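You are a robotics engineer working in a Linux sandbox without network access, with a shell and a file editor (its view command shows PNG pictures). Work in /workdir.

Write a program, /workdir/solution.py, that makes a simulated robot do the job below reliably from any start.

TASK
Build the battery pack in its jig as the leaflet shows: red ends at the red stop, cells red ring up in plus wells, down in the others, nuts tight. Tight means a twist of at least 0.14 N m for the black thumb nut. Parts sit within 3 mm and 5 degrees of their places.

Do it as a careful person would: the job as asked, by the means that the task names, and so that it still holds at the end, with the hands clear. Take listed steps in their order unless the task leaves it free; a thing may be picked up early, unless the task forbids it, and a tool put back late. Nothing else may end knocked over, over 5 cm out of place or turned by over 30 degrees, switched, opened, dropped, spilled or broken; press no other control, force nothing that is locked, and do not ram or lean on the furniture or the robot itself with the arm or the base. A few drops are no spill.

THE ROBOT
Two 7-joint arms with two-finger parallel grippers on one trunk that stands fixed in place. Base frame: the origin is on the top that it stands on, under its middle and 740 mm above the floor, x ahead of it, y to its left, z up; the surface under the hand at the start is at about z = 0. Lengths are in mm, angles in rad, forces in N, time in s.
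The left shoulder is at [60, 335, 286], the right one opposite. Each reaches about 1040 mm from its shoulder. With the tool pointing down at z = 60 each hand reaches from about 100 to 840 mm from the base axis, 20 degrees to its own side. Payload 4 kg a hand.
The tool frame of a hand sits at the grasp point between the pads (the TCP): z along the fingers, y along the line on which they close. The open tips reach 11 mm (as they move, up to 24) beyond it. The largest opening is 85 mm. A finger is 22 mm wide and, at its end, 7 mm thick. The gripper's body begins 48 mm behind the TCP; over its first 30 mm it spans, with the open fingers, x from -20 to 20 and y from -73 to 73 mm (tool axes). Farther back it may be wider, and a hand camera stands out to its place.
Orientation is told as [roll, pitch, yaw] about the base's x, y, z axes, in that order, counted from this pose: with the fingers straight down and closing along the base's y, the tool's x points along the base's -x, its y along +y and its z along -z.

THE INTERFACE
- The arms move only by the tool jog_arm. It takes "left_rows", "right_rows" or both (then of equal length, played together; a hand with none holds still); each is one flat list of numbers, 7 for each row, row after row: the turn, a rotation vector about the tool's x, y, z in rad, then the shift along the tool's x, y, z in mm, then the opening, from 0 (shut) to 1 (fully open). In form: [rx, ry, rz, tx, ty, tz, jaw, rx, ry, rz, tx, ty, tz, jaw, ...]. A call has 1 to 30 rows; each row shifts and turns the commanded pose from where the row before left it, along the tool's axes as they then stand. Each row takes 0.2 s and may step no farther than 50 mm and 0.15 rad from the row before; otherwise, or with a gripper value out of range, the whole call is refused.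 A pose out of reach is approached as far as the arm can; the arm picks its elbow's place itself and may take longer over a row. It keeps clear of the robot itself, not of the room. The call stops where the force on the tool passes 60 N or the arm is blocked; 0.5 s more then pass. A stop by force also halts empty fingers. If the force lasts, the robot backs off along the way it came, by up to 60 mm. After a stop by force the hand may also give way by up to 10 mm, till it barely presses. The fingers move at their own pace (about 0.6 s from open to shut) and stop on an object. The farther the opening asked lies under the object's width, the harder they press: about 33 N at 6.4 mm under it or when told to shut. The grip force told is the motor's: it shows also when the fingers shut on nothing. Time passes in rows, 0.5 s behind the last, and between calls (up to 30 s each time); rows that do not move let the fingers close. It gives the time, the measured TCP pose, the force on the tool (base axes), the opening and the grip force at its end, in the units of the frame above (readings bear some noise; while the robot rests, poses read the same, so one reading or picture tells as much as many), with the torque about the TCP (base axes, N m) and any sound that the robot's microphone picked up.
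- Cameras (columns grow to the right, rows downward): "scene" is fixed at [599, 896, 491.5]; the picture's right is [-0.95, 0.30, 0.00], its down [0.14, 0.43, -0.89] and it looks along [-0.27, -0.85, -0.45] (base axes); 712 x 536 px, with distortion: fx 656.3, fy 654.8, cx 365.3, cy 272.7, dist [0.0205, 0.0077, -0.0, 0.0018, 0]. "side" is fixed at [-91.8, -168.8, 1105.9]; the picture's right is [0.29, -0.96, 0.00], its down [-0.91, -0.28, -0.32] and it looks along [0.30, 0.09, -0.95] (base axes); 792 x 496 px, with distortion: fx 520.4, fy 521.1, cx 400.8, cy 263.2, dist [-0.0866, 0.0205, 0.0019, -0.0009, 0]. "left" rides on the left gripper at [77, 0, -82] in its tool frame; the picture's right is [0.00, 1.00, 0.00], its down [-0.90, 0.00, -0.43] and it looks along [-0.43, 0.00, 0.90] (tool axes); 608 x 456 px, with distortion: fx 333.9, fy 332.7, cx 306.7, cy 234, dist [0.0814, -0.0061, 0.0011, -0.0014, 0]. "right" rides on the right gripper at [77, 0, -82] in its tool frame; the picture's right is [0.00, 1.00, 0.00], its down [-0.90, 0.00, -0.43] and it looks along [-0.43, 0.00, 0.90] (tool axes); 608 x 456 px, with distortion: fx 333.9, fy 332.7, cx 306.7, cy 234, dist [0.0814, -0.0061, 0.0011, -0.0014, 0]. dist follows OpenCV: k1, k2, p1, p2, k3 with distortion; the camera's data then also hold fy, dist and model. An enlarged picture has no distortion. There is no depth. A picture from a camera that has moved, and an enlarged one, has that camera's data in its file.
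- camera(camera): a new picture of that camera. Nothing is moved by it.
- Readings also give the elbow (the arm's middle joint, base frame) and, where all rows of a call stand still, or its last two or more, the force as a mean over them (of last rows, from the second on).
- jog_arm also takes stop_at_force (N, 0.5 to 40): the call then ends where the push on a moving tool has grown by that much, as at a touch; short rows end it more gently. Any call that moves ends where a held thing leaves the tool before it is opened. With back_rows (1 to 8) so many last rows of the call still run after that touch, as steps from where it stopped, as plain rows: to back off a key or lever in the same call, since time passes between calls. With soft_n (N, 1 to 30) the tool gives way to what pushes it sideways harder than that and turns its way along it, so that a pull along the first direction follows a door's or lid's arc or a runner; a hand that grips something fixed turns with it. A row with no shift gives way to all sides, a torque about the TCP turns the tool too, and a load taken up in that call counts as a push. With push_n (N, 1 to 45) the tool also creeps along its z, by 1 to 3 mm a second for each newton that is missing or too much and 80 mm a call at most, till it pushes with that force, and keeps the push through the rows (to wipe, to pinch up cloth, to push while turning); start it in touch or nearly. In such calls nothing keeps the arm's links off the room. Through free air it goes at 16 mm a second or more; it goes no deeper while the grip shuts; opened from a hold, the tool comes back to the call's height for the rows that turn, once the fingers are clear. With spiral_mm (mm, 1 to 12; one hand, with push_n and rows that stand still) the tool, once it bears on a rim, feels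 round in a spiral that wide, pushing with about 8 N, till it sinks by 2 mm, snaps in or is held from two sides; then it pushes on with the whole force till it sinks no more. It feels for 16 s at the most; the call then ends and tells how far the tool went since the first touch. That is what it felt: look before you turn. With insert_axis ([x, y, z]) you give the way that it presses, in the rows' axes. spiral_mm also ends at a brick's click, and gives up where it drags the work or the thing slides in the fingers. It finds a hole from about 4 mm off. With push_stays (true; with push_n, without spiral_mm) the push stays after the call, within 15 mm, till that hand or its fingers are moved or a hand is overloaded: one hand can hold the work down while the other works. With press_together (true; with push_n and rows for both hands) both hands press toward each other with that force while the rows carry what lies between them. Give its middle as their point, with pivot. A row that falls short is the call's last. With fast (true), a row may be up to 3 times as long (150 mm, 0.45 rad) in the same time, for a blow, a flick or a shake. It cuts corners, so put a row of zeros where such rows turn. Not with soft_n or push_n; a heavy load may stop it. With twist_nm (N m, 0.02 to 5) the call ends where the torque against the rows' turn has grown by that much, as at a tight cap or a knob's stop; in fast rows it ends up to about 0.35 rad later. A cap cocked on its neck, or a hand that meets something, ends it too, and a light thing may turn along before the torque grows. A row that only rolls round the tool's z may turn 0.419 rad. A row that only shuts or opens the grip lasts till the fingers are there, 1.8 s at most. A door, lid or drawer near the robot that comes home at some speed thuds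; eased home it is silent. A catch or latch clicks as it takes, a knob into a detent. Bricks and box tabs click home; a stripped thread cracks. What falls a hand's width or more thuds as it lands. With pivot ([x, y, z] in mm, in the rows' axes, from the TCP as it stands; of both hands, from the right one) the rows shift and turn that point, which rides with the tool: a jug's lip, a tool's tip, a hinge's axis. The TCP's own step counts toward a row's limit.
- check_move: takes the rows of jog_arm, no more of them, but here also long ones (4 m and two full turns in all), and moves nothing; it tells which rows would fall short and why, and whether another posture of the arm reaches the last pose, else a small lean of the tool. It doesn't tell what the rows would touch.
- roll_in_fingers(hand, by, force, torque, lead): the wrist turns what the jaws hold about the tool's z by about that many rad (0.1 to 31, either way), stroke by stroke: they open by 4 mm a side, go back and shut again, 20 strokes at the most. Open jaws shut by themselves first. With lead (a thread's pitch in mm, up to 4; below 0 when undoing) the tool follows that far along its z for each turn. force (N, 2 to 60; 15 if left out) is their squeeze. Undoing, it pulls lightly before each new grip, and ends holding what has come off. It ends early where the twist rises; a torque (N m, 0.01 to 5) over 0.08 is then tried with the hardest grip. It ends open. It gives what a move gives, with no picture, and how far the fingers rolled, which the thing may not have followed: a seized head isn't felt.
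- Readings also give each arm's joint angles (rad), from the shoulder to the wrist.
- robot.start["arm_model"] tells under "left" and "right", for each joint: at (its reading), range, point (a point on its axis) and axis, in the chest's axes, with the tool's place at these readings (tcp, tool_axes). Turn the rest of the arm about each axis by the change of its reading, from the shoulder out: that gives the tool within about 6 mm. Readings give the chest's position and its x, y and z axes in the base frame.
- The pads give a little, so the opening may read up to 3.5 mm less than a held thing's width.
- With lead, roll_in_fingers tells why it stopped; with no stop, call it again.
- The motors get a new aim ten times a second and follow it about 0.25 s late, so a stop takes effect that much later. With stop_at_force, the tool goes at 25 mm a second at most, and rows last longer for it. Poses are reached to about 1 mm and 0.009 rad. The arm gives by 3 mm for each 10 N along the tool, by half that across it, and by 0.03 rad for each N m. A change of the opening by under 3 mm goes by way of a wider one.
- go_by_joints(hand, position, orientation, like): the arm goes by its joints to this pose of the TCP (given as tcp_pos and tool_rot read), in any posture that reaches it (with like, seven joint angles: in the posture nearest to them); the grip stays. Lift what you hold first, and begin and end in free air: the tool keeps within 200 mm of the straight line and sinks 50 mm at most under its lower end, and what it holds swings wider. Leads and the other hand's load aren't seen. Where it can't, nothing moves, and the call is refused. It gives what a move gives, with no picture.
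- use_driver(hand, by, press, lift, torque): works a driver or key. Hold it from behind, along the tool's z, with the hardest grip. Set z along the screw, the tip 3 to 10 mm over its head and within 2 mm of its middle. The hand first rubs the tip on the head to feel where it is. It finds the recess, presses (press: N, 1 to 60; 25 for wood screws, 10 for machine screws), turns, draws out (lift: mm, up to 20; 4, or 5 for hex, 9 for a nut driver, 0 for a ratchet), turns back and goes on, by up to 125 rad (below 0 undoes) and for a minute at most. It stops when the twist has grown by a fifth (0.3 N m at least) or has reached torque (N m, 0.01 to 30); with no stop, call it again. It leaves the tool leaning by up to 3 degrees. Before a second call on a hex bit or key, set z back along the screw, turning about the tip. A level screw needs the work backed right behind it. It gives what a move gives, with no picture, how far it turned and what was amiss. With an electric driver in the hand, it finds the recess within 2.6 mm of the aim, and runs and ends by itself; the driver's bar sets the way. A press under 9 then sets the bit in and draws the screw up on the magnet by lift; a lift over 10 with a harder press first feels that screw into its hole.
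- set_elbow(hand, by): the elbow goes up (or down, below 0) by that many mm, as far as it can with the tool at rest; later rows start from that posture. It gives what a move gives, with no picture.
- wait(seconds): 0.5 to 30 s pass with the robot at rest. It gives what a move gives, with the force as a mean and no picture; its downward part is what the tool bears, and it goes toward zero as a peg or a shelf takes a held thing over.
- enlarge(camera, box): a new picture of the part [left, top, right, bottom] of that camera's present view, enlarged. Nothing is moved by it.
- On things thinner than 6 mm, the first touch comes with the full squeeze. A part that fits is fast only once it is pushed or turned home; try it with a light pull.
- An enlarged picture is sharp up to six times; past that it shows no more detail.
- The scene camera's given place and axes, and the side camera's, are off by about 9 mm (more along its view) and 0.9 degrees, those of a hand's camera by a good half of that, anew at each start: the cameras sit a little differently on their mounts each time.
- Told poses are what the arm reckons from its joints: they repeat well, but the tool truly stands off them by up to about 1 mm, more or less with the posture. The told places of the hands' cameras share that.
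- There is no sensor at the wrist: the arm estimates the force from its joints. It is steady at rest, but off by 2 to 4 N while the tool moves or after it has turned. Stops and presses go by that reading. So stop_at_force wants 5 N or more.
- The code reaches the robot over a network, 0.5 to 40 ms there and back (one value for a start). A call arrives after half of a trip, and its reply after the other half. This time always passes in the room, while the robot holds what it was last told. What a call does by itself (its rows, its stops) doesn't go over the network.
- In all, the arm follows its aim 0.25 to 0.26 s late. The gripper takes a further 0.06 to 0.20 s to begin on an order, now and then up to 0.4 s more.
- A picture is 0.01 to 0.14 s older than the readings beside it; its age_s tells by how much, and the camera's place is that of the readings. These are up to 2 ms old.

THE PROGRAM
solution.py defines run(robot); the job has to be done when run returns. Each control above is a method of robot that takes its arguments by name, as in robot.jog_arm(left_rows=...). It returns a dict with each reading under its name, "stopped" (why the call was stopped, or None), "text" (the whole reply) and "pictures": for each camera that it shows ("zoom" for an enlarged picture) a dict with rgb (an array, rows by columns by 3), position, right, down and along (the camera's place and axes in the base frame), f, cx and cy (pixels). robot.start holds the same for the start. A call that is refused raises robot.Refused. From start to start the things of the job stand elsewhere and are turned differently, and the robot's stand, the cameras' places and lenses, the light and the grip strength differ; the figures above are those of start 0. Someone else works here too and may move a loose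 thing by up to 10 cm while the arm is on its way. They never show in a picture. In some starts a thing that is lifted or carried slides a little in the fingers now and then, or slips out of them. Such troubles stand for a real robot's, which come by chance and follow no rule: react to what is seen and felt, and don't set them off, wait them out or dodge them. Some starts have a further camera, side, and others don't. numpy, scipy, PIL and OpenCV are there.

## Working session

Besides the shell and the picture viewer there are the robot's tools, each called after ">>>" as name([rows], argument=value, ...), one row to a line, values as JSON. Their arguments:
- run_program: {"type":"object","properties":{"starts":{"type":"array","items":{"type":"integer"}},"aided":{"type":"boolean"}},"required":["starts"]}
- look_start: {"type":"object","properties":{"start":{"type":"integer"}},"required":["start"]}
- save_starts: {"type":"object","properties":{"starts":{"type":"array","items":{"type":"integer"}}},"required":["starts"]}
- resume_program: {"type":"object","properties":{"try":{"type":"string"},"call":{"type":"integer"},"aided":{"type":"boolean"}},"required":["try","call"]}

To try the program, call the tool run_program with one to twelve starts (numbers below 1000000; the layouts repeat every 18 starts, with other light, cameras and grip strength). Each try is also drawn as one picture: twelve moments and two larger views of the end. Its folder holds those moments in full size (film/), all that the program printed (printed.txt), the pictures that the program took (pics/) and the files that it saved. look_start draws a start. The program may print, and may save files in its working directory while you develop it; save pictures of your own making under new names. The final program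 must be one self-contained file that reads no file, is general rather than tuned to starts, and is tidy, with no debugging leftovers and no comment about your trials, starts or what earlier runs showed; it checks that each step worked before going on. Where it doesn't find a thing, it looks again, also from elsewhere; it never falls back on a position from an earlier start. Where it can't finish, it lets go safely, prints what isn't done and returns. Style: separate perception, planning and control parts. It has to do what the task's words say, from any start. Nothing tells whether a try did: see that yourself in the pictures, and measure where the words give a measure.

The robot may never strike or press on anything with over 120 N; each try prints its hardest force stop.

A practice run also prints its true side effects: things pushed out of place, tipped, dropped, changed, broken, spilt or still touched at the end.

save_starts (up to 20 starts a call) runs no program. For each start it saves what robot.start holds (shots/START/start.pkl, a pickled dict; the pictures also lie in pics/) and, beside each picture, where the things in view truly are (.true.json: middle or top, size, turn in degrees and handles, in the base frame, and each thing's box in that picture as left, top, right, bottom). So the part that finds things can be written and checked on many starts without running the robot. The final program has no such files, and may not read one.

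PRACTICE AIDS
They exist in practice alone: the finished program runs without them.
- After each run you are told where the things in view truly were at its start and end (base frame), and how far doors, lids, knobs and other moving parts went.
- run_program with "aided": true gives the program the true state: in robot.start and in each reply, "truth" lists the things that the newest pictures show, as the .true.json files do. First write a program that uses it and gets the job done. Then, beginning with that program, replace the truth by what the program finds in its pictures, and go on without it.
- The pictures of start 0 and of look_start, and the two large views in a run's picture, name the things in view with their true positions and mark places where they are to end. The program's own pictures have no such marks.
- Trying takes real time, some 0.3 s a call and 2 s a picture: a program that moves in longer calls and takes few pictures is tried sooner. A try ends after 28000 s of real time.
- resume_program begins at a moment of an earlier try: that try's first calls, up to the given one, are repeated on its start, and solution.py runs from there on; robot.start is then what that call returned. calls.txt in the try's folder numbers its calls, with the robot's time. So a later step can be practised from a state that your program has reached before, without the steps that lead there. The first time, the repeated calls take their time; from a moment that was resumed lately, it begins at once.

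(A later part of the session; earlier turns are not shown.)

```bash
cd /workdir; mkdir -p dev tmp; cat > dev/summ.py <<'E'
import pickle, json, glob
for s in range(18):
    d=pickle.load(open(f'shots/{s}/start.pkl','rb'))
    th={}
    for f in glob.glob(f'shots/{s}/pics/*.true.json'):
        for t in json.load(open(f))['things']:
            th[(t['name'],tuple(t['centre']))]=t
    print('START',s,list(d['pictures']),d['left_tcp_pos'],d['right_tcp_pos'],d['chest position'],[ (c,p['rgb'].shape[:2],p['f']) for c,p in d['pictures'].items()], d['pictures']['scene']['position'])
    for k in sorted(th):
        t=th[k]
        print('   ',t['name'],t['centre'],t['size'],t['yaw'],t['tilt'],t['foot_top_z'],{a:b for a,b in t.items() if a not in('name','centre','size','yaw','tilt','foot_top_z','box')} or '')
E
python3 dev/summ.py
```

```text
START 0 ['scene', 'right', 'left', 'side'] [423.6, 178.1, 338.5] [437.3, -142.4, 268.3] [0.0, -0.2, 285.8] [('scene', (536, 712), 656.3), ('right', (456, 608), 333.9), ('left', (456, 608), 333.9), ('side', (496, 792), 520.4)] [599.  896.  491.5]
    black thumb nut [140.0, 175.0, 6.0] [20.0, 20.0, 11.0] -28.0 0 [0.0, 11.0] 
    black thumb nut [192.0, 28.0, 6.0] [20.0, 20.0, 11.0] 50.0 0 [0.0, 11.0] 
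    blue pack cover [148.0, -220.0, 14.0] [186.0, 39.0, 20.0] 174.0 2 [0.0, 28.0] 
    cell case [502.0, -379.0, 58.0] [186.0, 32.0, 108.0] -161.0 3 [0.0, 116.0] 
    green balance board [291.0, -301.0, 23.0] [186.0, 32.0, 9.0] 78.0 0 [18.0, 27.0] 
    leaflet [665.0, -18.0, 133.0] [420.0, 193.0, 265.0] -81.0 0 [0.0, 265.0] 
    orange cell link [205.0, 372.0, 10.0] [40.0, 14.0, 14.0] 6.0 10 [0.0, 21.0] 
    orange cell link [329.0, 411.0, 7.0] [40.0, 14.0, 14.0] -28.0 0 [0.0, 14.0] 
    orange cell link [459.0, 414.0, 7.0] [40.0, 14.0, 14.0] -158.0 0 [0.0, 14.0] 
    red-ringed cell [395.0, 200.0, 41.0] [21.0, 21.0, 70.0] -90.0 0 [6.0, 77.0] 
    red-ringed cell [415.0, 289.0, 41.0] [21.0, 21.0, 70.0] 49.0 0 [6.0, 77.0] 
    red-ringed cell [415.0, 370.0, 41.0] [21.0, 21.0, 70.0] -109.0 0 [6.0, 77.0] 
    red-ringed cell [489.0, 116.0, 35.0] [21.0, 21.0, 70.0] 41.0 0 [0.0, 71.0] 
    red-ringed cell [494.0, 190.0, 41.0] [21.0, 21.0, 70.0] 39.0 0 [6.0, 77.0] 
    red-ringed cell [570.0, 433.0, 35.0] [21.0, 21.0, 70.0] -140.0 0 [0.0, 71.0] 
    white cell frame [473.0, -58.0, 9.0] [186.0, 32.0, 19.0] 77.0 0 [0.0, 19.0] 
START 1 ['scene', 'right', 'left', 'side'] [389.0, 442.5, 317.5] [374.3, -35.9, 335.1] [-0.0, -0.1, 285.8] [('scene', (536, 712), 680.8), ('right', (456, 608), 333.9), ('left', (456, 608), 333.9), ('side', (496, 792), 648.1)] [  67.5 1044.4  407.5]
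    black thumb nut [147.0, 356.0, 6.0] [20.0, 20.0, 11.0] -30.0 0 [0.0, 11.0] 
    blue pack cover [197.0, -6.0, 10.0] [186.0, 39.0, 20.0] -26.0 0 [0.0, 20.0] 
    cell case [161.0, -180.0, 58.0] [186.0, 32.0, 108.0] 162.0 3 [0.0, 117.0] 
    cell holder [366.0, 379.0, 11.0] [210.0, 280.0, 22.0] -89.0 0 [0.0, 22.0] 
    green balance board [305.0, -207.0, 23.0] [186.0, 32.0, 9.0] 89.0 0 [18.0, 27.0] 
    orange cell link [191.0, 107.0, 7.0] [40.0, 14.0, 14.0] 36.0 0 [0.0, 14.0] 
    orange cell link [244.0, 269.0, 12.0] [40.0, 14.0, 14.0] -83.0 17 [0.0, 25.0] 
    orange cell link [534.0, 232.0, 7.0] [40.0, 14.0, 14.0] -71.0 0 [0.0, 14.0] 
    pack parts holder [339.0, -207.0, 9.0] [220.0, 290.0, 18.0] -91.0 0 [0.0, 18.0] 
    red-ringed cell [304.0, 532.0, 35.0] [21.0, 21.0, 70.0] 45.0 0 [0.0, 71.0] 
    red-ringed cell [370.0, 236.0, 16.0] [21.0, 21.0, 70.0] 13.0 81 [-4.0, 36.0] 
    red-ringed cell [380.0, 432.0, 41.0] [21.0, 21.0, 70.0] -168.0 0 [6.0, 77.0] 
    red-ringed cell [426.0, 425.0, 41.0] [21.0, 21.0, 70.0] -101.0 0 [6.0, 77.0] 
    red-ringed cell [450.0, 352.0, 41.0] [21.0, 21.0, 70.0] 149.0 0 [6.0, 77.0] 
    red-ringed cell [472.0, 533.0, 11.0] [21.0, 21.0, 70.0] 0.0 90 [0.0, 22.0] 
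    white cell frame [404.0, 121.0, 17.0] [186.0, 32.0, 19.0] -178.0 5 [0.0, 35.0] 
START 2 ['scene', 'right', 'left', 'side'] [424.5, 176.5, 338.0] [444.1, -118.5, 270.1] [0.1, 0.0, 285.8] [('scene', (536, 712), 629.9), ('right', (456, 608), 333.9), ('left', (456, 608), 333.9), ('side', (496, 792), 648.1)] [645.6 855.1 453.6]
    black thumb nut [121.0, 255.0, 6.0] [20.0, 20.0, 11.0] -92.0 0 [0.0, 11.0] 
    black thumb nut [179.0, 251.0, 6.0] [20.0, 20.0, 11.0] -71.0 0 [0.0, 11.0] 
    blue pack cover [206.0, -137.0, 13.0] [186.0, 39.0, 20.0] 138.0 9 [0.0, 26.0] 
    cell case [475.0, -125.0, 54.0] [186.0, 32.0, 108.0] -146.0 0 [0.0, 108.0] 
    green balance board [319.0, -316.0, 23.0] [186.0, 32.0, 9.0] 90.0 0 [18.0, 27.0] 
    leaflet [681.0, -67.0, 133.0] [420.0, 193.0, 265.0] -91.0 0 [0.0, 265.0] 
    orange cell link [404.0, 161.0, 13.0] [40.0, 14.0, 14.0] -35.0 0 [6.0, 20.0] 
    orange cell link [481.0, 433.0, 7.0] [40.0, 14.0, 14.0] -107.0 0 [0.0, 14.0] 
    orange cell link [495.0, 3.0, 7.0] [40.0, 14.0, 14.0] 5.0 0 [0.0, 14.0] 
    red-ringed cell [255.0, 18.0, 35.0] [21.0, 21.0, 70.0] -175.0 0 [0.0, 71.0] 
    red-ringed cell [316.0, 243.0, 41.0] [21.0, 21.0, 70.0] -169.0 0 [6.0, 77.0] 
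    red-ringed cell [425.0, 342.0, 41.0] [21.0, 21.0, 70.0] -74.0 0 [6.0, 77.0] 
    red-ringed cell [467.0, 265.0, 41.0] [21.0, 21.0, 70.0] -89.0 0 [6.0, 77.0] 
    red-ringed cell [468.0, 195.0, 41.0] [21.0, 21.0, 70.0] -89.0 0 [6.0, 77.0] 
    red-ringed cell [474.0, 311.0, 41.0] [21.0, 21.0, 70.0] -101.0 0 [6.0, 77.0] 
    white cell frame [456.0, -372.0, 15.0] [186.0, 32.0, 19.0] -13.0 0 [6.0, 25.0] 
START 3 ['scene', 'right', 'left', 'side'] [463.4, 284.9, 293.0] [446.8, -109.7, 250.4] [0.1, 0.0, 286.0] [('scene', (536, 712), 734.4), ('right', (456, 608), 333.9), ('left', (456, 608), 333.9), ('side', (496, 792), 502.4)] [-220.  1227.8  666. ]
    black thumb nut [170.0, 333.0, 6.0] [20.0, 20.0, 11.0] -32.0 0 [0.0, 11.0] 
    black thumb nut [201.0, 218.0, 6.0] [20.0, 20.0, 11.0] 14.0 0 [0.0, 11.0] 
    blue pack cover [183.0, -227.0, 15.0] [186.0, 39.0, 20.0] -5.0 3 [0.0, 29.0] 
    cell case [518.0, -243.0, 59.0] [186.0, 32.0, 108.0] -145.0 4 [0.0, 118.0] 
    green balance board [325.0, -202.0, 23.0] [186.0, 32.0, 9.0] 85.0 0 [18.0, 27.0] 
    orange cell link [113.0, 127.0, 7.0] [40.0, 14.0, 14.0] 135.0 0 [0.0, 14.0] 
    orange cell link [128.0, 404.0, 7.0] [40.0, 14.0, 14.0] 165.0 0 [0.0, 14.0] 
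    orange cell link [596.0, 459.0, 7.0] [40.0, 14.0, 14.0] -120.0 0 [0.0, 14.0] 
    pack parts holder [359.0, -205.0, 9.0] [220.0, 290.0, 18.0] -95.0 0 [0.0, 18.0] 
    red-ringed cell [298.0, 250.0, 15.0] [21.0, 21.0, 70.0] -141.0 83 [-2.0, 31.0] 
    red-ringed cell [312.0, 434.0, 41.0] [21.0, 21.0, 70.0] 177.0 0 [6.0, 77.0] 
    red-ringed cell [446.0, 345.0, 41.0] [21.0, 21.0, 70.0] -138.0 0 [6.0, 77.0] 
    red-ringed cell [462.0, 210.0, 35.0] [21.0, 21.0, 70.0] -163.0 0 [0.0, 71.0] 
    red-ringed cell [493.0, 467.0, 41.0] [21.0, 21.0, 70.0] -124.0 0 [6.0, 77.0] 
    red-ringed cell [551.0, 349.0, 10.0] [21.0, 21.0, 70.0] 91.0 90 [-4.0, 25.0] 
    white cell frame [431.0, -40.0, 13.0] [186.0, 32.0, 19.0] 56.0 2 [0.0, 26.0] 
START 4 ['scene', 'right', 'left', 'side'] [460.1, 595.2, 248.9] [376.3, 7.3, 273.2] [-0.0, 0.1, 285.8] [('scene', (536, 712), 734.4), ('right', (456, 608), 333.9), ('left', (456, 608), 333.9), ('side', (496, 792), 604.2)] [-537.4 1214.7  531.8]
    black thumb nut [138.0, 545.0, 6.0] [20.0, 20.0, 11.0] -27.0 0 [0.0, 11.0] 
    black thumb nut [280.0, 302.0, 6.0] [20.0, 20.0, 11.0] -148.0 0 [0.0, 11.0] 
    blue pack cover [101.0, 146.0, 10.0] [186.0, 39.0, 20.0] -108.0 0 [0.0, 20.0] 
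    cell case [497.0, -141.0, 58.0] [186.0, 32.0, 108.0] -20.0 3 [0.0, 117.0] 
    cell holder [360.0, 470.0, 11.0] [210.0, 280.0, 22.0] -90.0 0 [0.0, 22.0] 
    green balance board [285.0, -129.0, 23.0] [186.0, 32.0, 9.0] 92.0 0 [18.0, 27.0] 
    orange cell link [169.0, 361.0, 7.0] [40.0, 14.0, 14.0] 170.0 0 [0.0, 14.0] 
    orange cell link [486.0, 263.0, 7.0] [40.0, 14.0, 14.0] 98.0 0 [0.0, 14.0] 
    orange cell link [598.0, 482.0, 7.0] [40.0, 14.0, 14.0] 175.0 0 [0.0, 14.0] 
    red-ringed cell [283.0, 524.0, 41.0] [21.0, 21.0, 70.0] -112.0 0 [6.0, 77.0] 
    red-ringed cell [309.0, 457.0, 41.0] [21.0, 21.0, 70.0] 78.0 0 [6.0, 77.0] 
    red-ringed cell [352.0, 433.0, 41.0] [21.0, 21.0, 70.0] -157.0 0 [6.0, 77.0] 
    red-ringed cell [436.0, 317.0, 11.0] [21.0, 21.0, 70.0] -178.0 90 [-4.0, 25.0] 
    red-ringed cell [459.0, 618.0, 11.0] [21.0, 21.0, 70.0] 1.0 90 [-1.0, 22.0] 
    red-ringed cell [465.0, 470.0, 41.0] [21.0, 21.0, 70.0] -90.0 0 [6.0, 77.0] 
    white cell frame [485.0, 118.0, 9.0] [186.0, 32.0, 19.0] -72.0 0 [0.0, 19.0] 
START 5 ['scene', 'right', 'left', 'side'] [473.8, 266.2, 277.3] [535.6, -90.8, 272.0] [0.1, -0.0, 285.7] [('scene', (536, 712), 663.6), ('right', (456, 608), 333.9), ('left', (456, 608), 333.9), ('side', (496, 792), 648.1)] [-487.6 -151.7  333.6]
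    black thumb nut [113.0, -74.0, 12.0] [20.0, 20.0, 11.0] -137.0 0 [6.0, 17.0] 
    black thumb nut [206.0, -82.0, 12.0] [20.0, 20.0, 11.0] 41.0 0 [6.0, 17.0] 
    blue pack cover [548.0, -97.0, 10.0] [186.0, 39.0, 20.0] 175.0 0 [0.0, 20.0] 
    cell case [832.0, 208.0, 59.0] [186.0, 32.0, 108.0] 37.0 4 [0.0, 118.0] 
    green balance board [789.0, 11.0, 23.0] [186.0, 32.0, 9.0] 175.0 0 [18.0, 27.0] 
    leaflet [503.0, 343.0, 133.0] [420.0, 193.0, 265.0] 9.0 0 [0.0, 265.0] 
    orange cell link [70.0, 247.0, 7.0] [40.0, 14.0, 14.0] -50.0 0 [0.0, 14.0] 
    orange cell link [289.0, -171.0, 10.0] [40.0, 14.0, 14.0] 127.0 9 [0.0, 21.0] 
    orange cell link [550.0, 146.0, 7.0] [40.0, 14.0, 14.0] 116.0 0 [0.0, 14.0] 
    red-ringed cell [128.0, 21.0, 41.0] [21.0, 21.0, 70.0] 2.0 0 [6.0, 77.0] 
    red-ringed cell [161.0, 167.0, 35.0] [21.0, 21.0, 70.0] 54.0 0 [0.0, 71.0] 
    red-ringed cell [170.0, 68.0, 41.0] [21.0, 21.0, 70.0] 16.0 0 [6.0, 77.0] 
    red-ringed cell [189.0, 1.0, 41.0] [21.0, 21.0, 70.0] 16.0 0 [6.0, 77.0] 
    red-ringed cell [242.0, 194.0, 35.0] [21.0, 21.0, 70.0] -107.0 0 [0.0, 71.0] 
    red-ringed cell [269.0, -8.0, 41.0] [21.0, 21.0, 70.0] -118.0 0 [6.0, 77.0] 
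    white cell frame [795.0, 83.0, 15.0] [186.0, 32.0, 19.0] -5.0 0 [6.0, 25.0] 
START 6 ['scene', 'right', 'left', 'side'] [543.3, 18.6, 342.8] [453.9, -533.8, 297.3] [0.1, 0.1, 285.9] [('scene', (536, 712), 734.4), ('right', (456, 608), 333.9), ('left', (456, 608), 333.9), ('side', (496, 792), 590.9)] [-782.   332.7  645.2]
    black thumb nut [68.0, 43.0, 6.0] [20.0, 20.0, 11.0] 56.0 0 [0.0, 11.0] 
    black thumb nut [116.0, -23.0, 12.0] [20.0, 20.0, 11.0] -59.0 0 [6.0, 17.0] 
    blue pack cover [429.0, -607.0, 13.0] [186.0, 39.0, 20.0] -63.0 9 [0.0, 26.0] 
    cell case [685.0, -435.0, 59.0] [186.0, 32.0, 108.0] -105.0 4 [0.0, 119.0] 
    green balance board [491.0, -478.0, 23.0] [186.0, 32.0, 9.0] 117.0 0 [18.0, 27.0] 
    leaflet [642.0, 12.0, 133.0] [420.0, 193.0, 265.0] -44.0 0 [0.0, 265.0] 
    orange cell link [198.0, -238.0, 7.0] [40.0, 14.0, 14.0] 78.0 0 [0.0, 14.0] 
    orange cell link [351.0, 128.0, 11.0] [40.0, 14.0, 14.0] 84.0 11 [0.0, 22.0] 
    orange cell link [495.0, -60.0, 7.0] [40.0, 14.0, 14.0] -129.0 0 [0.0, 14.0] 
    red-ringed cell [78.0, 145.0, 35.0] [21.0, 21.0, 70.0] 38.0 0 [0.0, 71.0] 
    red-ringed cell [104.0, 179.0, 35.0] [21.0, 21.0, 70.0] -25.0 0 [0.0, 71.0] 
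    red-ringed cell [162.0, 2.0, 41.0] [21.0, 21.0, 70.0] -33.0 0 [6.0, 77.0] 
    red-ringed cell [237.0, -48.0, 41.0] [21.0, 21.0, 70.0] -14.0 0 [6.0, 77.0] 
    red-ringed cell [312.0, 100.0, 41.0] [21.0, 21.0, 70.0] -45.0 0 [6.0, 77.0] 
    red-ringed cell [323.0, 48.0, 41.0] [21.0, 21.0, 70.0] 47.0 0 [6.0, 77.0] 
    white cell frame [445.0, -217.0, 17.0] [186.0, 32.0, 19.0] -131.0 0 [8.0, 27.0] 
START 7 ['scene', 'right', 'left', 'side'] [417.4, 192.7, 278.7] [412.3, -204.1, 340.2] [0.2, -0.1, 285.7] [('scene', (536, 712), 671.2), ('right', (456, 608), 333.9), ('left', (456, 608), 333.9), ('side', (496, 792), 648.1)] [438.8 814.3 474.9]
    black thumb nut [214.0, 62.0, 6.0] [20.0, 20.0, 11.0] -48.0 0 [0.0, 11.0] 
    black thumb nut [309.0, 339.0, 12.0] [20.0, 20.0, 11.0] -90.0 0 [6.0, 17.0] 
    blue pack cover [220.0, -221.0, 15.0] [186.0, 39.0, 20.0] -176.0 3 [0.0, 30.0] 
    cell case [493.0, -315.0, 60.0] [186.0, 32.0, 108.0] -93.0 0 [6.0, 114.0] 
    cell holder [350.0, 289.0, 11.0] [210.0, 280.0, 22.0] -99.0 0 [0.0, 22.0] 
    green balance board [349.0, -308.0, 23.0] [186.0, 32.0, 9.0] 87.0 0 [18.0, 27.0] 
    orange cell link [64.0, 140.0, 7.0] [40.0, 14.0, 14.0] 85.0 0 [0.0, 14.0] 
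    orange cell link [244.0, 263.0, 13.0] [40.0, 14.0, 14.0] -149.0 0 [6.0, 20.0] 
    orange cell link [371.0, 15.0, 15.0] [40.0, 14.0, 14.0] -63.0 0 [8.0, 22.0] 
    red-ringed cell [385.0, 283.0, 41.0] [21.0, 21.0, 70.0] -99.0 0 [6.0, 77.0] 
    red-ringed cell [410.0, 384.0, 41.0] [21.0, 21.0, 70.0] -152.0 0 [6.0, 77.0] 
    red-ringed cell [425.0, 229.0, 41.0] [21.0, 21.0, 70.0] 66.0 0 [6.0, 77.0] 
    red-ringed cell [454.0, 273.0, 41.0] [21.0, 21.0, 70.0] -99.0 0 [6.0, 77.0] 
    red-ringed cell [575.0, 234.0, 35.0] [21.0, 21.0, 70.0] -104.0 0 [0.0, 71.0] 
    red-ringed cell [620.0, 254.0, 35.0] [21.0, 21.0, 70.0] -79.0 0 [0.0, 71.0] 
    white cell frame [421.0, -311.0, 15.0] [186.0, 32.0, 19.0] -93.0 0 [6.0, 25.0] 
START 8 ['scene', 'right', 'left', 'side'] [523.2, 253.7, 270.3] [497.3, -219.7, 286.5] [0.1, 0.0, 285.9] [('scene', (536, 712), 634.1), ('right', (456, 608), 333.9), ('left', (456, 608), 333.9), ('side', (496, 792), 503.8)] [566.  878.3 435. ]
    black thumb nut [120.0, 382.0, 6.0] [20.0, 20.0, 11.0] 167.0 0 [0.0, 11.0] 
    black thumb nut [225.0, 251.0, 12.0] [20.0, 20.0, 11.0] 164.0 0 [6.0, 17.0] 
    blue pack cover [219.0, -249.0, 16.0] [186.0, 39.0, 20.0] -90.0 0 [6.0, 26.0] 
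    cell case [430.0, -331.0, 60.0] [186.0, 32.0, 108.0] 13.0 0 [6.0, 114.0] 
    green balance board [293.0, -249.0, 23.0] [186.0, 32.0, 9.0] 90.0 0 [18.0, 27.0] 
    leaflet [620.0, 77.0, 133.0] [420.0, 193.0, 265.0] -84.0 0 [0.0, 265.0] 
    orange cell link [209.0, 57.0, 7.0] [40.0, 14.0, 14.0] 89.0 0 [0.0, 14.0] 
    orange cell link [225.0, 193.0, 11.0] [40.0, 14.0, 14.0] 73.0 11 [0.0, 22.0] 
    orange cell link [416.0, 85.0, 7.0] [40.0, 14.0, 14.0] -130.0 0 [0.0, 14.0] 
    red-ringed cell [300.0, 254.0, 41.0] [21.0, 21.0, 70.0] -118.0 0 [6.0, 77.0] 
    red-ringed cell [308.0, 322.0, 41.0] [21.0, 21.0, 70.0] -165.0 0 [6.0, 77.0] 
    red-ringed cell [321.0, 377.0, 41.0] [21.0, 21.0, 70.0] 103.0 0 [6.0, 77.0] 
    red-ringed cell [408.0, 478.0, 35.0] [21.0, 21.0, 70.0] 96.0 0 [0.0, 71.0] 
    red-ringed cell [446.0, 343.0, 41.0] [21.0, 21.0, 70.0] -88.0 0 [6.0, 77.0] 
    red-ringed cell [451.0, 260.0, 41.0] [21.0, 21.0, 70.0] -98.0 0 [6.0, 77.0] 
    white cell frame [100.0, -79.0, 9.0] [186.0, 32.0, 19.0] 89.0 0 [0.0, 19.0] 
START 9 ['scene', 'right', 'left', 'side'] [468.0, 536.1, 298.5] [375.1, 25.4, 243.4] [-0.0, -0.3, 285.9] [('scene', (536, 712), 606.9), ('right', (456, 608), 333.9), ('left', (456, 608), 333.9), ('side', (496, 792), 492.9)] [ 28.5 984.  500. ]
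    black thumb nut [152.0, 353.0, 6.0] [20.0, 20.0, 11.0] 101.0 0 [0.0, 11.0] 
    black thumb nut [282.0, 577.0, 12.0] [20.0, 20.0, 11.0] 53.0 0 [6.0, 17.0] 
    blue pack cover [150.0, -128.0, 15.0] [186.0, 39.0, 20.0] -32.0 3 [0.0, 29.0] 
    cell case [422.0, -176.0, 60.0] [186.0, 32.0, 108.0] 121.0 0 [6.0, 114.0] 
    green balance board [292.0, -93.0, 23.0] [186.0, 32.0, 9.0] 84.0 0 [18.0, 27.0] 
    orange cell link [225.0, 391.0, 7.0] [40.0, 14.0, 14.0] 85.0 95 [-1.0, 14.0] 
    orange cell link [402.0, 403.0, 13.0] [40.0, 14.0, 14.0] -3.0 0 [6.0, 20.0] 
    orange cell link [423.0, 323.0, 7.0] [40.0, 14.0, 14.0] -161.0 0 [0.0, 14.0] 
    pack parts holder [326.0, -97.0, 9.0] [220.0, 290.0, 18.0] -96.0 0 [0.0, 18.0] 
    red-ringed cell [323.0, 531.0, 41.0] [21.0, 21.0, 70.0] -110.0 0 [6.0, 77.0] 
    red-ringed cell [357.0, 466.0, 41.0] [21.0, 21.0, 70.0] 169.0 0 [6.0, 77.0] 
    red-ringed cell [364.0, 363.0, 14.0] [21.0, 21.0, 70.0] 8.0 85 [-4.0, 31.0] 
    red-ringed cell [407.0, 546.0, 41.0] [21.0, 21.0, 70.0] 146.0 0 [6.0, 77.0] 
    red-ringed cell [435.0, 265.0, 35.0] [21.0, 21.0, 70.0] 121.0 0 [0.0, 71.0] 
    red-ringed cell [439.0, 500.0, 41.0] [21.0, 21.0, 70.0] 16.0 0 [6.0, 77.0] 
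    white cell frame [442.0, 130.0, 14.0] [186.0, 32.0, 19.0] -55.0 4 [0.0, 29.0] 
START 10 ['scene', 'right', 'left', 'side'] [427.3, 336.1, 260.3] [452.4, -83.1, 332.9] [0.1, -0.1, 285.8] [('scene', (536, 712), 647.1), ('right', (456, 608), 333.9), ('left', (456, 608), 333.9), ('side', (496, 792), 648.1)] [ 43.9 972.5 541.9]
    black thumb nut [209.0, 238.0, 6.0] [20.0, 20.0, 11.0] -12.0 0 [0.0, 11.0] 
    black thumb nut [439.0, 142.0, 6.0] [20.0, 20.0, 11.0] -127.0 0 [0.0, 11.0] 
    blue pack cover [221.0, 64.0, 10.0] [186.0, 39.0, 20.0] 115.0 0 [0.0, 20.0] 
    cell case [158.0, -187.0, 59.0] [186.0, 32.0, 108.0] 136.0 4 [0.0, 118.0] 
    cell holder [377.0, 395.0, 11.0] [210.0, 280.0, 22.0] -90.0 0 [0.0, 22.0] 
    green balance board [288.0, -220.0, 23.0] [186.0, 32.0, 9.0] 87.0 0 [18.0, 27.0] 
    orange cell link [363.0, 112.0, 15.0] [40.0, 14.0, 14.0] -13.0 0 [8.0, 22.0] 
    orange cell link [464.0, 242.0, 7.0] [40.0, 14.0, 14.0] -24.0 0 [0.0, 14.0] 
    orange cell link [482.0, 154.0, 7.0] [40.0, 14.0, 14.0] -115.0 0 [0.0, 14.0] 
    red-ringed cell [381.0, 249.0, 35.0] [21.0, 21.0, 70.0] 100.0 0 [0.0, 71.0] 
    red-ringed cell [384.0, 543.0, 10.0] [21.0, 21.0, 70.0] 0.0 90 [-2.0, 23.0] 
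    red-ringed cell [409.0, 366.0, 41.0] [21.0, 21.0, 70.0] 44.0 0 [6.0, 77.0] 
    red-ringed cell [476.0, 431.0, 41.0] [21.0, 21.0, 70.0] -63.0 0 [6.0, 77.0] 
    red-ringed cell [506.0, 373.0, 41.0] [21.0, 21.0, 70.0] 59.0 0 [6.0, 77.0] 
    red-ringed cell [527.0, 133.0, 35.0] [21.0, 21.0, 70.0] -166.0 0 [0.0, 71.0] 
    white cell frame [360.0, -224.0, 15.0] [186.0, 32.0, 19.0] -93.0 0 [6.0, 25.0] 
START 11 ['scene', 'right', 'left', 'side'] [542.9, -24.8, 298.6] [385.0, -569.2, 248.8] [0.2, -0.0, 285.8] [('scene', (536, 712), 734.4), ('right', (456, 608), 333.9), ('left', (456, 608), 333.9), ('side', (496, 792), 648.1)] [638.6 887.2 581.4]
    black thumb nut [277.0, -5.0, 12.0] [20.0, 20.0, 11.0] -117.0 0 [6.0, 17.0] 
    black thumb nut [278.0, -251.0, 6.0] [20.0, 20.0, 11.0] 120.0 0 [0.0, 11.0] 
    blue pack cover [167.0, -723.0, 16.0] [186.0, 39.0, 20.0] 109.0 0 [6.0, 26.0] 
    cell case [331.0, -581.0, 60.0] [186.0, 32.0, 108.0] -70.0 0 [6.0, 114.0] 
    green balance board [195.0, -630.0, 23.0] [186.0, 32.0, 9.0] 110.0 0 [18.0, 27.0] 
    orange cell link [69.0, -221.0, 7.0] [40.0, 14.0, 14.0] 75.0 0 [0.0, 14.0] 
    orange cell link [156.0, -281.0, 7.0] [40.0, 14.0, 14.0] -149.0 0 [0.0, 14.0] 
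    orange cell link [228.0, -202.0, 7.0] [40.0, 14.0, 14.0] 43.0 0 [0.0, 14.0] 
    pack parts holder [227.0, -618.0, 9.0] [220.0, 290.0, 18.0] -70.0 0 [0.0, 18.0] 
    red-ringed cell [304.0, 133.0, 35.0] [21.0, 21.0, 70.0] -28.0 0 [0.0, 71.0] 
    red-ringed cell [351.0, -4.0, 41.0] [21.0, 21.0, 70.0] -68.0 0 [6.0, 77.0] 
    red-ringed cell [360.0, -116.0, 41.0] [21.0, 21.0, 70.0] 25.0 0 [6.0, 77.0] 
    red-ringed cell [476.0, -180.0, 35.0] [21.0, 21.0, 70.0] -50.0 0 [0.0, 71.0] 
    red-ringed cell [526.0, -93.0, 35.0] [21.0, 21.0, 70.0] -139.0 0 [0.0, 71.0] 
    red-ringed cell [546.0, 99.0, 35.0] [21.0, 21.0, 70.0] -102.0 0 [0.0, 71.0] 
    white cell frame [301.0, -306.0, 16.0] [186.0, 32.0, 19.0] 178.0 4 [0.0, 32.0] 
START 12 ['scene', 'right', 'left', 'side'] [538.5, 73.5, 317.9] [481.1, -252.5, 300.5] [-0.0, 0.1, 285.7] [('scene', (536, 712), 620.3), ('right', (456, 608), 333.9), ('left', (456, 608), 333.9), ('side', (496, 792), 648.1)] [241.4 806.3 500.1]
    black thumb nut [147.0, 281.0, 6.0] [20.0, 20.0, 11.0] 92.0 0 [0.0, 11.0] 
    black thumb nut [166.0, 56.0, 6.0] [20.0, 20.0, 11.0] -157.0 0 [0.0, 11.0] 
    blue pack cover [195.0, -110.0, 10.0] [186.0, 39.0, 20.0] 67.0 0 [0.0, 20.0] 
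    cell case [457.0, -379.0, 60.0] [186.0, 32.0, 108.0] -103.0 0 [6.0, 114.0] 
    green balance board [282.0, -361.0, 23.0] [186.0, 32.0, 9.0] 102.0 0 [18.0, 27.0] 
    leaflet [628.0, -194.0, 133.0] [420.0, 193.0, 265.0] -88.0 0 [0.0, 265.0] 
    orange cell link [363.0, -1.0, 15.0] [40.0, 14.0, 14.0] 76.0 0 [8.0, 22.0] 
    orange cell link [445.0, -86.0, 7.0] [40.0, 14.0, 14.0] 148.0 0 [0.0, 14.0] 
    orange cell link [469.0, 28.0, 7.0] [40.0, 14.0, 14.0] -10.0 0 [0.0, 14.0] 
    red-ringed cell [328.0, 383.0, 35.0] [21.0, 21.0, 70.0] 88.0 0 [0.0, 71.0] 
    red-ringed cell [415.0, 295.0, 41.0] [21.0, 21.0, 70.0] 180.0 0 [6.0, 77.0] 
    red-ringed cell [418.0, 172.0, 41.0] [21.0, 21.0, 70.0] -9.0 0 [6.0, 77.0] 
    red-ringed cell [424.0, 99.0, 41.0] [21.0, 21.0, 70.0] -132.0 0 [6.0, 77.0] 
    red-ringed cell [473.0, 224.0, 41.0] [21.0, 21.0, 70.0] 19.0 0 [6.0, 77.0] 
    red-ringed cell [548.0, 78.0, 11.0] [21.0, 21.0, 70.0] 84.0 90 [-4.0, 25.0] 
    white cell frame [353.0, -346.0, 15.0] [186.0, 32.0, 19.0] -78.0 0 [6.0, 25.0] 
START 13 ['scene', 'right', 'left', 'side'] [388.6, 246.3, 332.1] [372.0, -59.0, 306.1] [0.1, -0.0, 285.7] [('scene', (536, 712), 610.9), ('right', (456, 608), 333.9), ('left', (456, 608), 333.9), ('side', (496, 792), 614.4)] [608.6 965.8 491. ]
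    black thumb nut [139.0, 244.0, 6.0] [20.0, 20.0, 11.0] 46.0 0 [0.0, 11.0] 
    black thumb nut [179.0, 440.0, 12.0] [20.0, 20.0, 11.0] 88.0 0 [6.0, 17.0] 
    blue pack cover [87.0, -192.0, 15.0] [186.0, 39.0, 20.0] 160.0 3 [0.0, 30.0] 
    cell case [291.0, -203.0, 60.0] [186.0, 32.0, 108.0] -94.0 0 [6.0, 114.0] 
    green balance board [220.0, -169.0, 23.0] [186.0, 32.0, 9.0] 91.0 0 [18.0, 27.0] 
    leaflet [581.0, 61.0, 133.0] [420.0, 193.0, 265.0] -82.0 0 [0.0, 265.0] 
    orange cell link [278.0, 488.0, 13.0] [40.0, 14.0, 14.0] -9.0 0 [6.0, 20.0] 
    orange cell link [305.0, 146.0, 15.0] [40.0, 14.0, 14.0] 122.0 0 [8.0, 22.0] 
    orange cell link [520.0, 500.0, 7.0] [40.0, 14.0, 14.0] -76.0 0 [0.0, 14.0] 
    red-ringed cell [273.0, 434.0, 41.0] [21.0, 21.0, 70.0] -94.0 0 [6.0, 77.0] 
    red-ringed cell [314.0, 362.0, 41.0] [21.0, 21.0, 70.0] 28.0 0 [6.0, 77.0] 
    red-ringed cell [338.0, 516.0, 41.0] [21.0, 21.0, 70.0] -149.0 0 [6.0, 77.0] 
    red-ringed cell [391.0, 451.0, 41.0] [21.0, 21.0, 70.0] -123.0 0 [6.0, 77.0] 
    red-ringed cell [399.0, 524.0, 41.0] [21.0, 21.0, 70.0] -47.0 0 [6.0, 77.0] 
    red-ringed cell [414.0, 148.0, 35.0] [21.0, 21.0, 70.0] 156.0 0 [0.0, 71.0] 
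    white cell frame [172.0, 107.0, 9.0] [186.0, 32.0, 19.0] 91.0 0 [0.0, 19.0] 
START 14 ['scene', 'right', 'left', 'side'] [444.7, 524.5, 271.8] [372.9, 50.1, 253.6] [-0.1, 0.1, 285.7] [('scene', (536, 712), 734.4), ('right', (456, 608), 333.9), ('left', (456, 608), 333.9), ('side', (496, 792), 648.1)] [ 241.2 1057.7  408.6]
    black thumb nut [130.0, 462.0, 6.0] [20.0, 20.0, 11.0] 33.0 0 [0.0, 11.0] 
    black thumb nut [324.0, 505.0, 12.0] [20.0, 20.0, 11.0] 109.0 0 [6.0, 17.0] 
    blue pack cover [194.0, -179.0, 14.0] [186.0, 39.0, 20.0] -167.0 3 [0.0, 28.0] 
    cell case [425.0, 119.0, 60.0] [186.0, 32.0, 108.0] 124.0 6 [0.0, 120.0] 
    cell holder [360.0, 470.0, 11.0] [210.0, 280.0, 22.0] -90.0 0 [0.0, 22.0] 
    green balance board [345.0, -133.0, 23.0] [186.0, 32.0, 9.0] 92.0 0 [18.0, 27.0] 
    orange cell link [277.0, 385.0, 13.0] [40.0, 14.0, 14.0] 121.0 0 [6.0, 20.0] 
    orange cell link [477.0, 248.0, 7.0] [40.0, 14.0, 14.0] 6.0 0 [0.0, 14.0] 
    orange cell link [490.0, 342.0, 7.0] [40.0, 14.0, 14.0] -146.0 0 [0.0, 14.0] 
    red-ringed cell [359.0, 316.0, 43.0] [21.0, 21.0, 70.0] 137.0 0 [8.0, 79.0] 
    red-ringed cell [362.0, 407.0, 41.0] [21.0, 21.0, 70.0] 69.0 0 [6.0, 77.0] 
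    red-ringed cell [395.0, 540.0, 41.0] [21.0, 21.0, 70.0] -90.0 0 [6.0, 77.0] 
    red-ringed cell [429.0, 332.0, 35.0] [21.0, 21.0, 70.0] 110.0 0 [0.0, 71.0] 
    red-ringed cell [465.0, 470.0, 41.0] [21.0, 21.0, 70.0] -90.0 0 [6.0, 77.0] 
    red-ringed cell [468.0, 569.0, 41.0] [21.0, 21.0, 70.0] -171.0 0 [6.0, 77.0] 
    white cell frame [153.0, 162.0, 9.0] [186.0, 32.0, 19.0] 77.0 0 [0.0, 19.0] 
START 15 ['scene', 'right', 'left', 'side'] [454.8, 298.3, 332.9] [432.0, -158.6, 293.9] [-0.0, -0.0, 285.8] [('scene', (536, 712), 659.8), ('right', (456, 608), 333.9), ('left', (456, 608), 333.9), ('side', (496, 792), 648.1)] [ 28.4 943.4 519. ]
    black thumb nut [102.0, 399.0, 6.0] [20.0, 20.0, 11.0] 143.0 0 [0.0, 11.0] 
    black thumb nut [132.0, 328.0, 6.0] [20.0, 20.0, 11.0] 81.0 0 [0.0, 11.0] 
    blue pack cover [201.0, -258.0, 13.0] [186.0, 39.0, 20.0] -99.0 9 [0.0, 26.0] 
    cell case [425.0, -188.0, 60.0] [186.0, 32.0, 108.0] -60.0 0 [6.0, 114.0] 
    green balance board [323.0, -237.0, 23.0] [186.0, 32.0, 9.0] 98.0 0 [18.0, 27.0] 
    orange cell link [213.0, 174.0, 7.0] [40.0, 14.0, 14.0] -60.0 0 [0.0, 14.0] 
    orange cell link [234.0, 279.0, 13.0] [40.0, 14.0, 14.0] -86.0 0 [6.0, 20.0] 
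    orange cell link [419.0, 186.0, 7.0] [40.0, 14.0, 14.0] 82.0 95 [-1.0, 14.0] 
    pack parts holder [357.0, -232.0, 9.0] [220.0, 290.0, 18.0] -82.0 0 [0.0, 18.0] 
    red-ringed cell [327.0, 324.0, 41.0] [21.0, 21.0, 70.0] -150.0 0 [6.0, 77.0] 
    red-ringed cell [413.0, 271.0, 41.0] [21.0, 21.0, 70.0] 115.0 0 [6.0, 77.0] 
    red-ringed cell [453.0, 471.0, 41.0] [21.0, 21.0, 70.0] -27.0 0 [6.0, 77.0] 
    red-ringed cell [467.0, 199.0, 35.0] [21.0, 21.0, 70.0] -164.0 0 [0.0, 71.0] 
    red-ringed cell [468.0, 523.0, 35.0] [21.0, 21.0, 70.0] 125.0 0 [0.0, 71.0] 
    red-ringed cell [547.0, 383.0, 10.0] [21.0, 21.0, 70.0] -89.0 90 [-4.0, 25.0] 
    white cell frame [265.0, -16.0, 13.0] [186.0, 32.0, 19.0] -38.0 16 [0.0, 27.0] 
START 16 ['scene', 'right', 'left', 'side'] [290.1, 746.2, 281.9] [535.7, -88.7, 262.7] [-0.0, 0.1, 286.0] [('scene', (536, 712), 589.4), ('right', (456, 608), 333.9), ('left', (456, 608), 333.9), ('side', (496, 792), 642.3)] [-200.2 1018.   515.8]
    black thumb nut [186.0, 517.0, 12.0] [20.0, 20.0, 11.0] -7.0 0 [6.0, 17.0] 
    black thumb nut [215.0, 655.0, 9.0] [20.0, 20.0, 11.0] 83.0 31 [-2.0, 21.0] 
    blue pack cover [196.0, -132.0, 16.0] [186.0, 39.0, 20.0] 38.0 4 [0.0, 31.0] 
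    cell case [451.0, -237.0, 60.0] [186.0, 32.0, 108.0] 63.0 0 [6.0, 114.0] 
    green balance board [315.0, -138.0, 23.0] [186.0, 32.0, 9.0] 77.0 0 [18.0, 27.0] 
    orange cell link [259.0, 34.0, 7.0] [40.0, 14.0, 14.0] -172.0 0 [0.0, 14.0] 
    orange cell link [434.0, 446.0, 13.0] [40.0, 14.0, 14.0] -18.0 0 [6.0, 20.0] 
    orange cell link [486.0, 228.0, 7.0] [40.0, 14.0, 14.0] -110.0 0 [0.0, 14.0] 
    pack parts holder [348.0, -145.0, 9.0] [220.0, 290.0, 18.0] -103.0 0 [0.0, 18.0] 
    red-ringed cell [280.0, 255.0, 35.0] [21.0, 21.0, 70.0] -89.0 0 [0.0, 71.0] 
    red-ringed cell [281.0, 488.0, 41.0] [21.0, 21.0, 70.0] -59.0 0 [6.0, 77.0] 
    red-ringed cell [326.0, 532.0, 41.0] [21.0, 21.0, 70.0] 9.0 0 [6.0, 77.0] 
    red-ringed cell [331.0, 607.0, 41.0] [21.0, 21.0, 70.0] -140.0 0 [6.0, 77.0] 
    red-ringed cell [535.0, 566.0, 11.0] [21.0, 21.0, 70.0] 75.0 90 [-4.0, 26.0] 
    red-ringed cell [579.0, 423.0, 35.0] [21.0, 21.0, 70.0] -44.0 0 [0.0, 71.0] 
    white cell frame [341.0, 163.0, 17.0] [186.0, 32.0, 19.0] -170.0 0 [8.0, 27.0] 
START 17 ['scene', 'right', 'left', 'side'] [373.1, -47.7, 331.5] [377.8, -584.9, 264.9] [0.1, -0.0, 285.7] [('scene', (536, 712), 734.4), ('right', (456, 608), 333.9), ('left', (456, 608), 333.9), ('side', (496, 792), 615.6)] [123.7 665.4 332.3]
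    black thumb nut [101.0, -96.0, 6.0] [20.0, 20.0, 11.0] 135.0 0 [0.0, 11.0] 
    black thumb nut [255.0, 82.0, 12.0] [20.0, 20.0, 11.0] 118.0 0 [6.0, 17.0] 
    blue pack cover [97.0, -571.0, 15.0] [186.0, 39.0, 20.0] 120.0 4 [0.0, 30.0] 
    cell case [489.0, -403.0, 54.0] [186.0, 32.0, 108.0] 74.0 0 [0.0, 108.0] 
    green balance board [219.0, -608.0, 23.0] [186.0, 32.0, 9.0] 81.0 0 [18.0, 27.0] 
    orange cell link [210.0, -244.0, 7.0] [40.0, 14.0, 14.0] 86.0 0 [0.0, 14.0] 
    orange cell link [229.0, -185.0, 7.0] [40.0, 14.0, 14.0] -63.0 0 [0.0, 14.0] 
    orange cell link [299.0, -189.0, 7.0] [40.0, 14.0, 14.0] -73.0 95 [-1.0, 14.0] 
    pack parts holder [253.0, -613.0, 9.0] [220.0, 290.0, 18.0] -99.0 0 [0.0, 18.0] 
    red-ringed cell [388.0, -6.0, 41.0] [21.0, 21.0, 70.0] -168.0 0 [6.0, 77.0] 
    red-ringed cell [440.0, 16.0, 41.0] [21.0, 21.0, 70.0] 29.0 0 [6.0, 77.0] 
    red-ringed cell [483.0, -243.0, 35.0] [21.0, 21.0, 70.0] -18.0 0 [0.0, 71.0] 
    red-ringed cell [488.0, -61.0, 41.0] [21.0, 21.0, 70.0] 151.0 0 [6.0, 77.0] 
    red-ringed cell [535.0, -260.0, 35.0] [21.0, 21.0, 70.0] -113.0 0 [0.0, 71.0] 
    red-ringed cell [568.0, 59.0, 10.0] [21.0, 21.0, 70.0] -95.0 90 [-4.0, 25.0] 
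    white cell frame [330.0, -717.0, 15.0] [186.0, 32.0, 19.0] -149.0 0 [6.0, 25.0] 
```

```bash
cd /workdir; cat > dev/mont.py <<'E'
import sys
from PIL import Image, ImageDraw
def mont(files, cols, out, scale=1.0, labels=None):
    ims=[Image.open(f).convert('RGB') for f in files]
    w=int(max(i.width for i in ims)*scale); h=int(max(i.height for i in ims)*scale)
    rows=(len(ims)+cols-1)//cols
    M=Image.new('RGB',(w*cols,h*rows))
    for k,i in enumerate(ims):
        i=i.resize((int(i.width*scale),int(i.height*scale)),Image.LANCZOS)
        ImageDraw.Draw(i).text((3,3),labels[k] if labels else files[k][-40:],fill=(255,255,0))
        M.paste(i,((k%cols)*w,(k//cols)*h))
    M.save(out)
if __name__=='__main__':
    mont(sys.argv[4:],int(sys.argv[2]),sys.argv[1],float(sys.argv[3]))
E
python3 dev/mont.py tmp/m1.png 2 1 shots/{1,2,3,4,5,6}/pics/000_side.png
python3 dev/mont.py tmp/m2.png 2 1 shots/{7,8,9,10,11,12}/pics/000_side.png
python3 dev/mont.py tmp/m3.png 2 1 shots/{13,14,15,16,17,0}/pics/000_side.png
```

```text
(no output)
```

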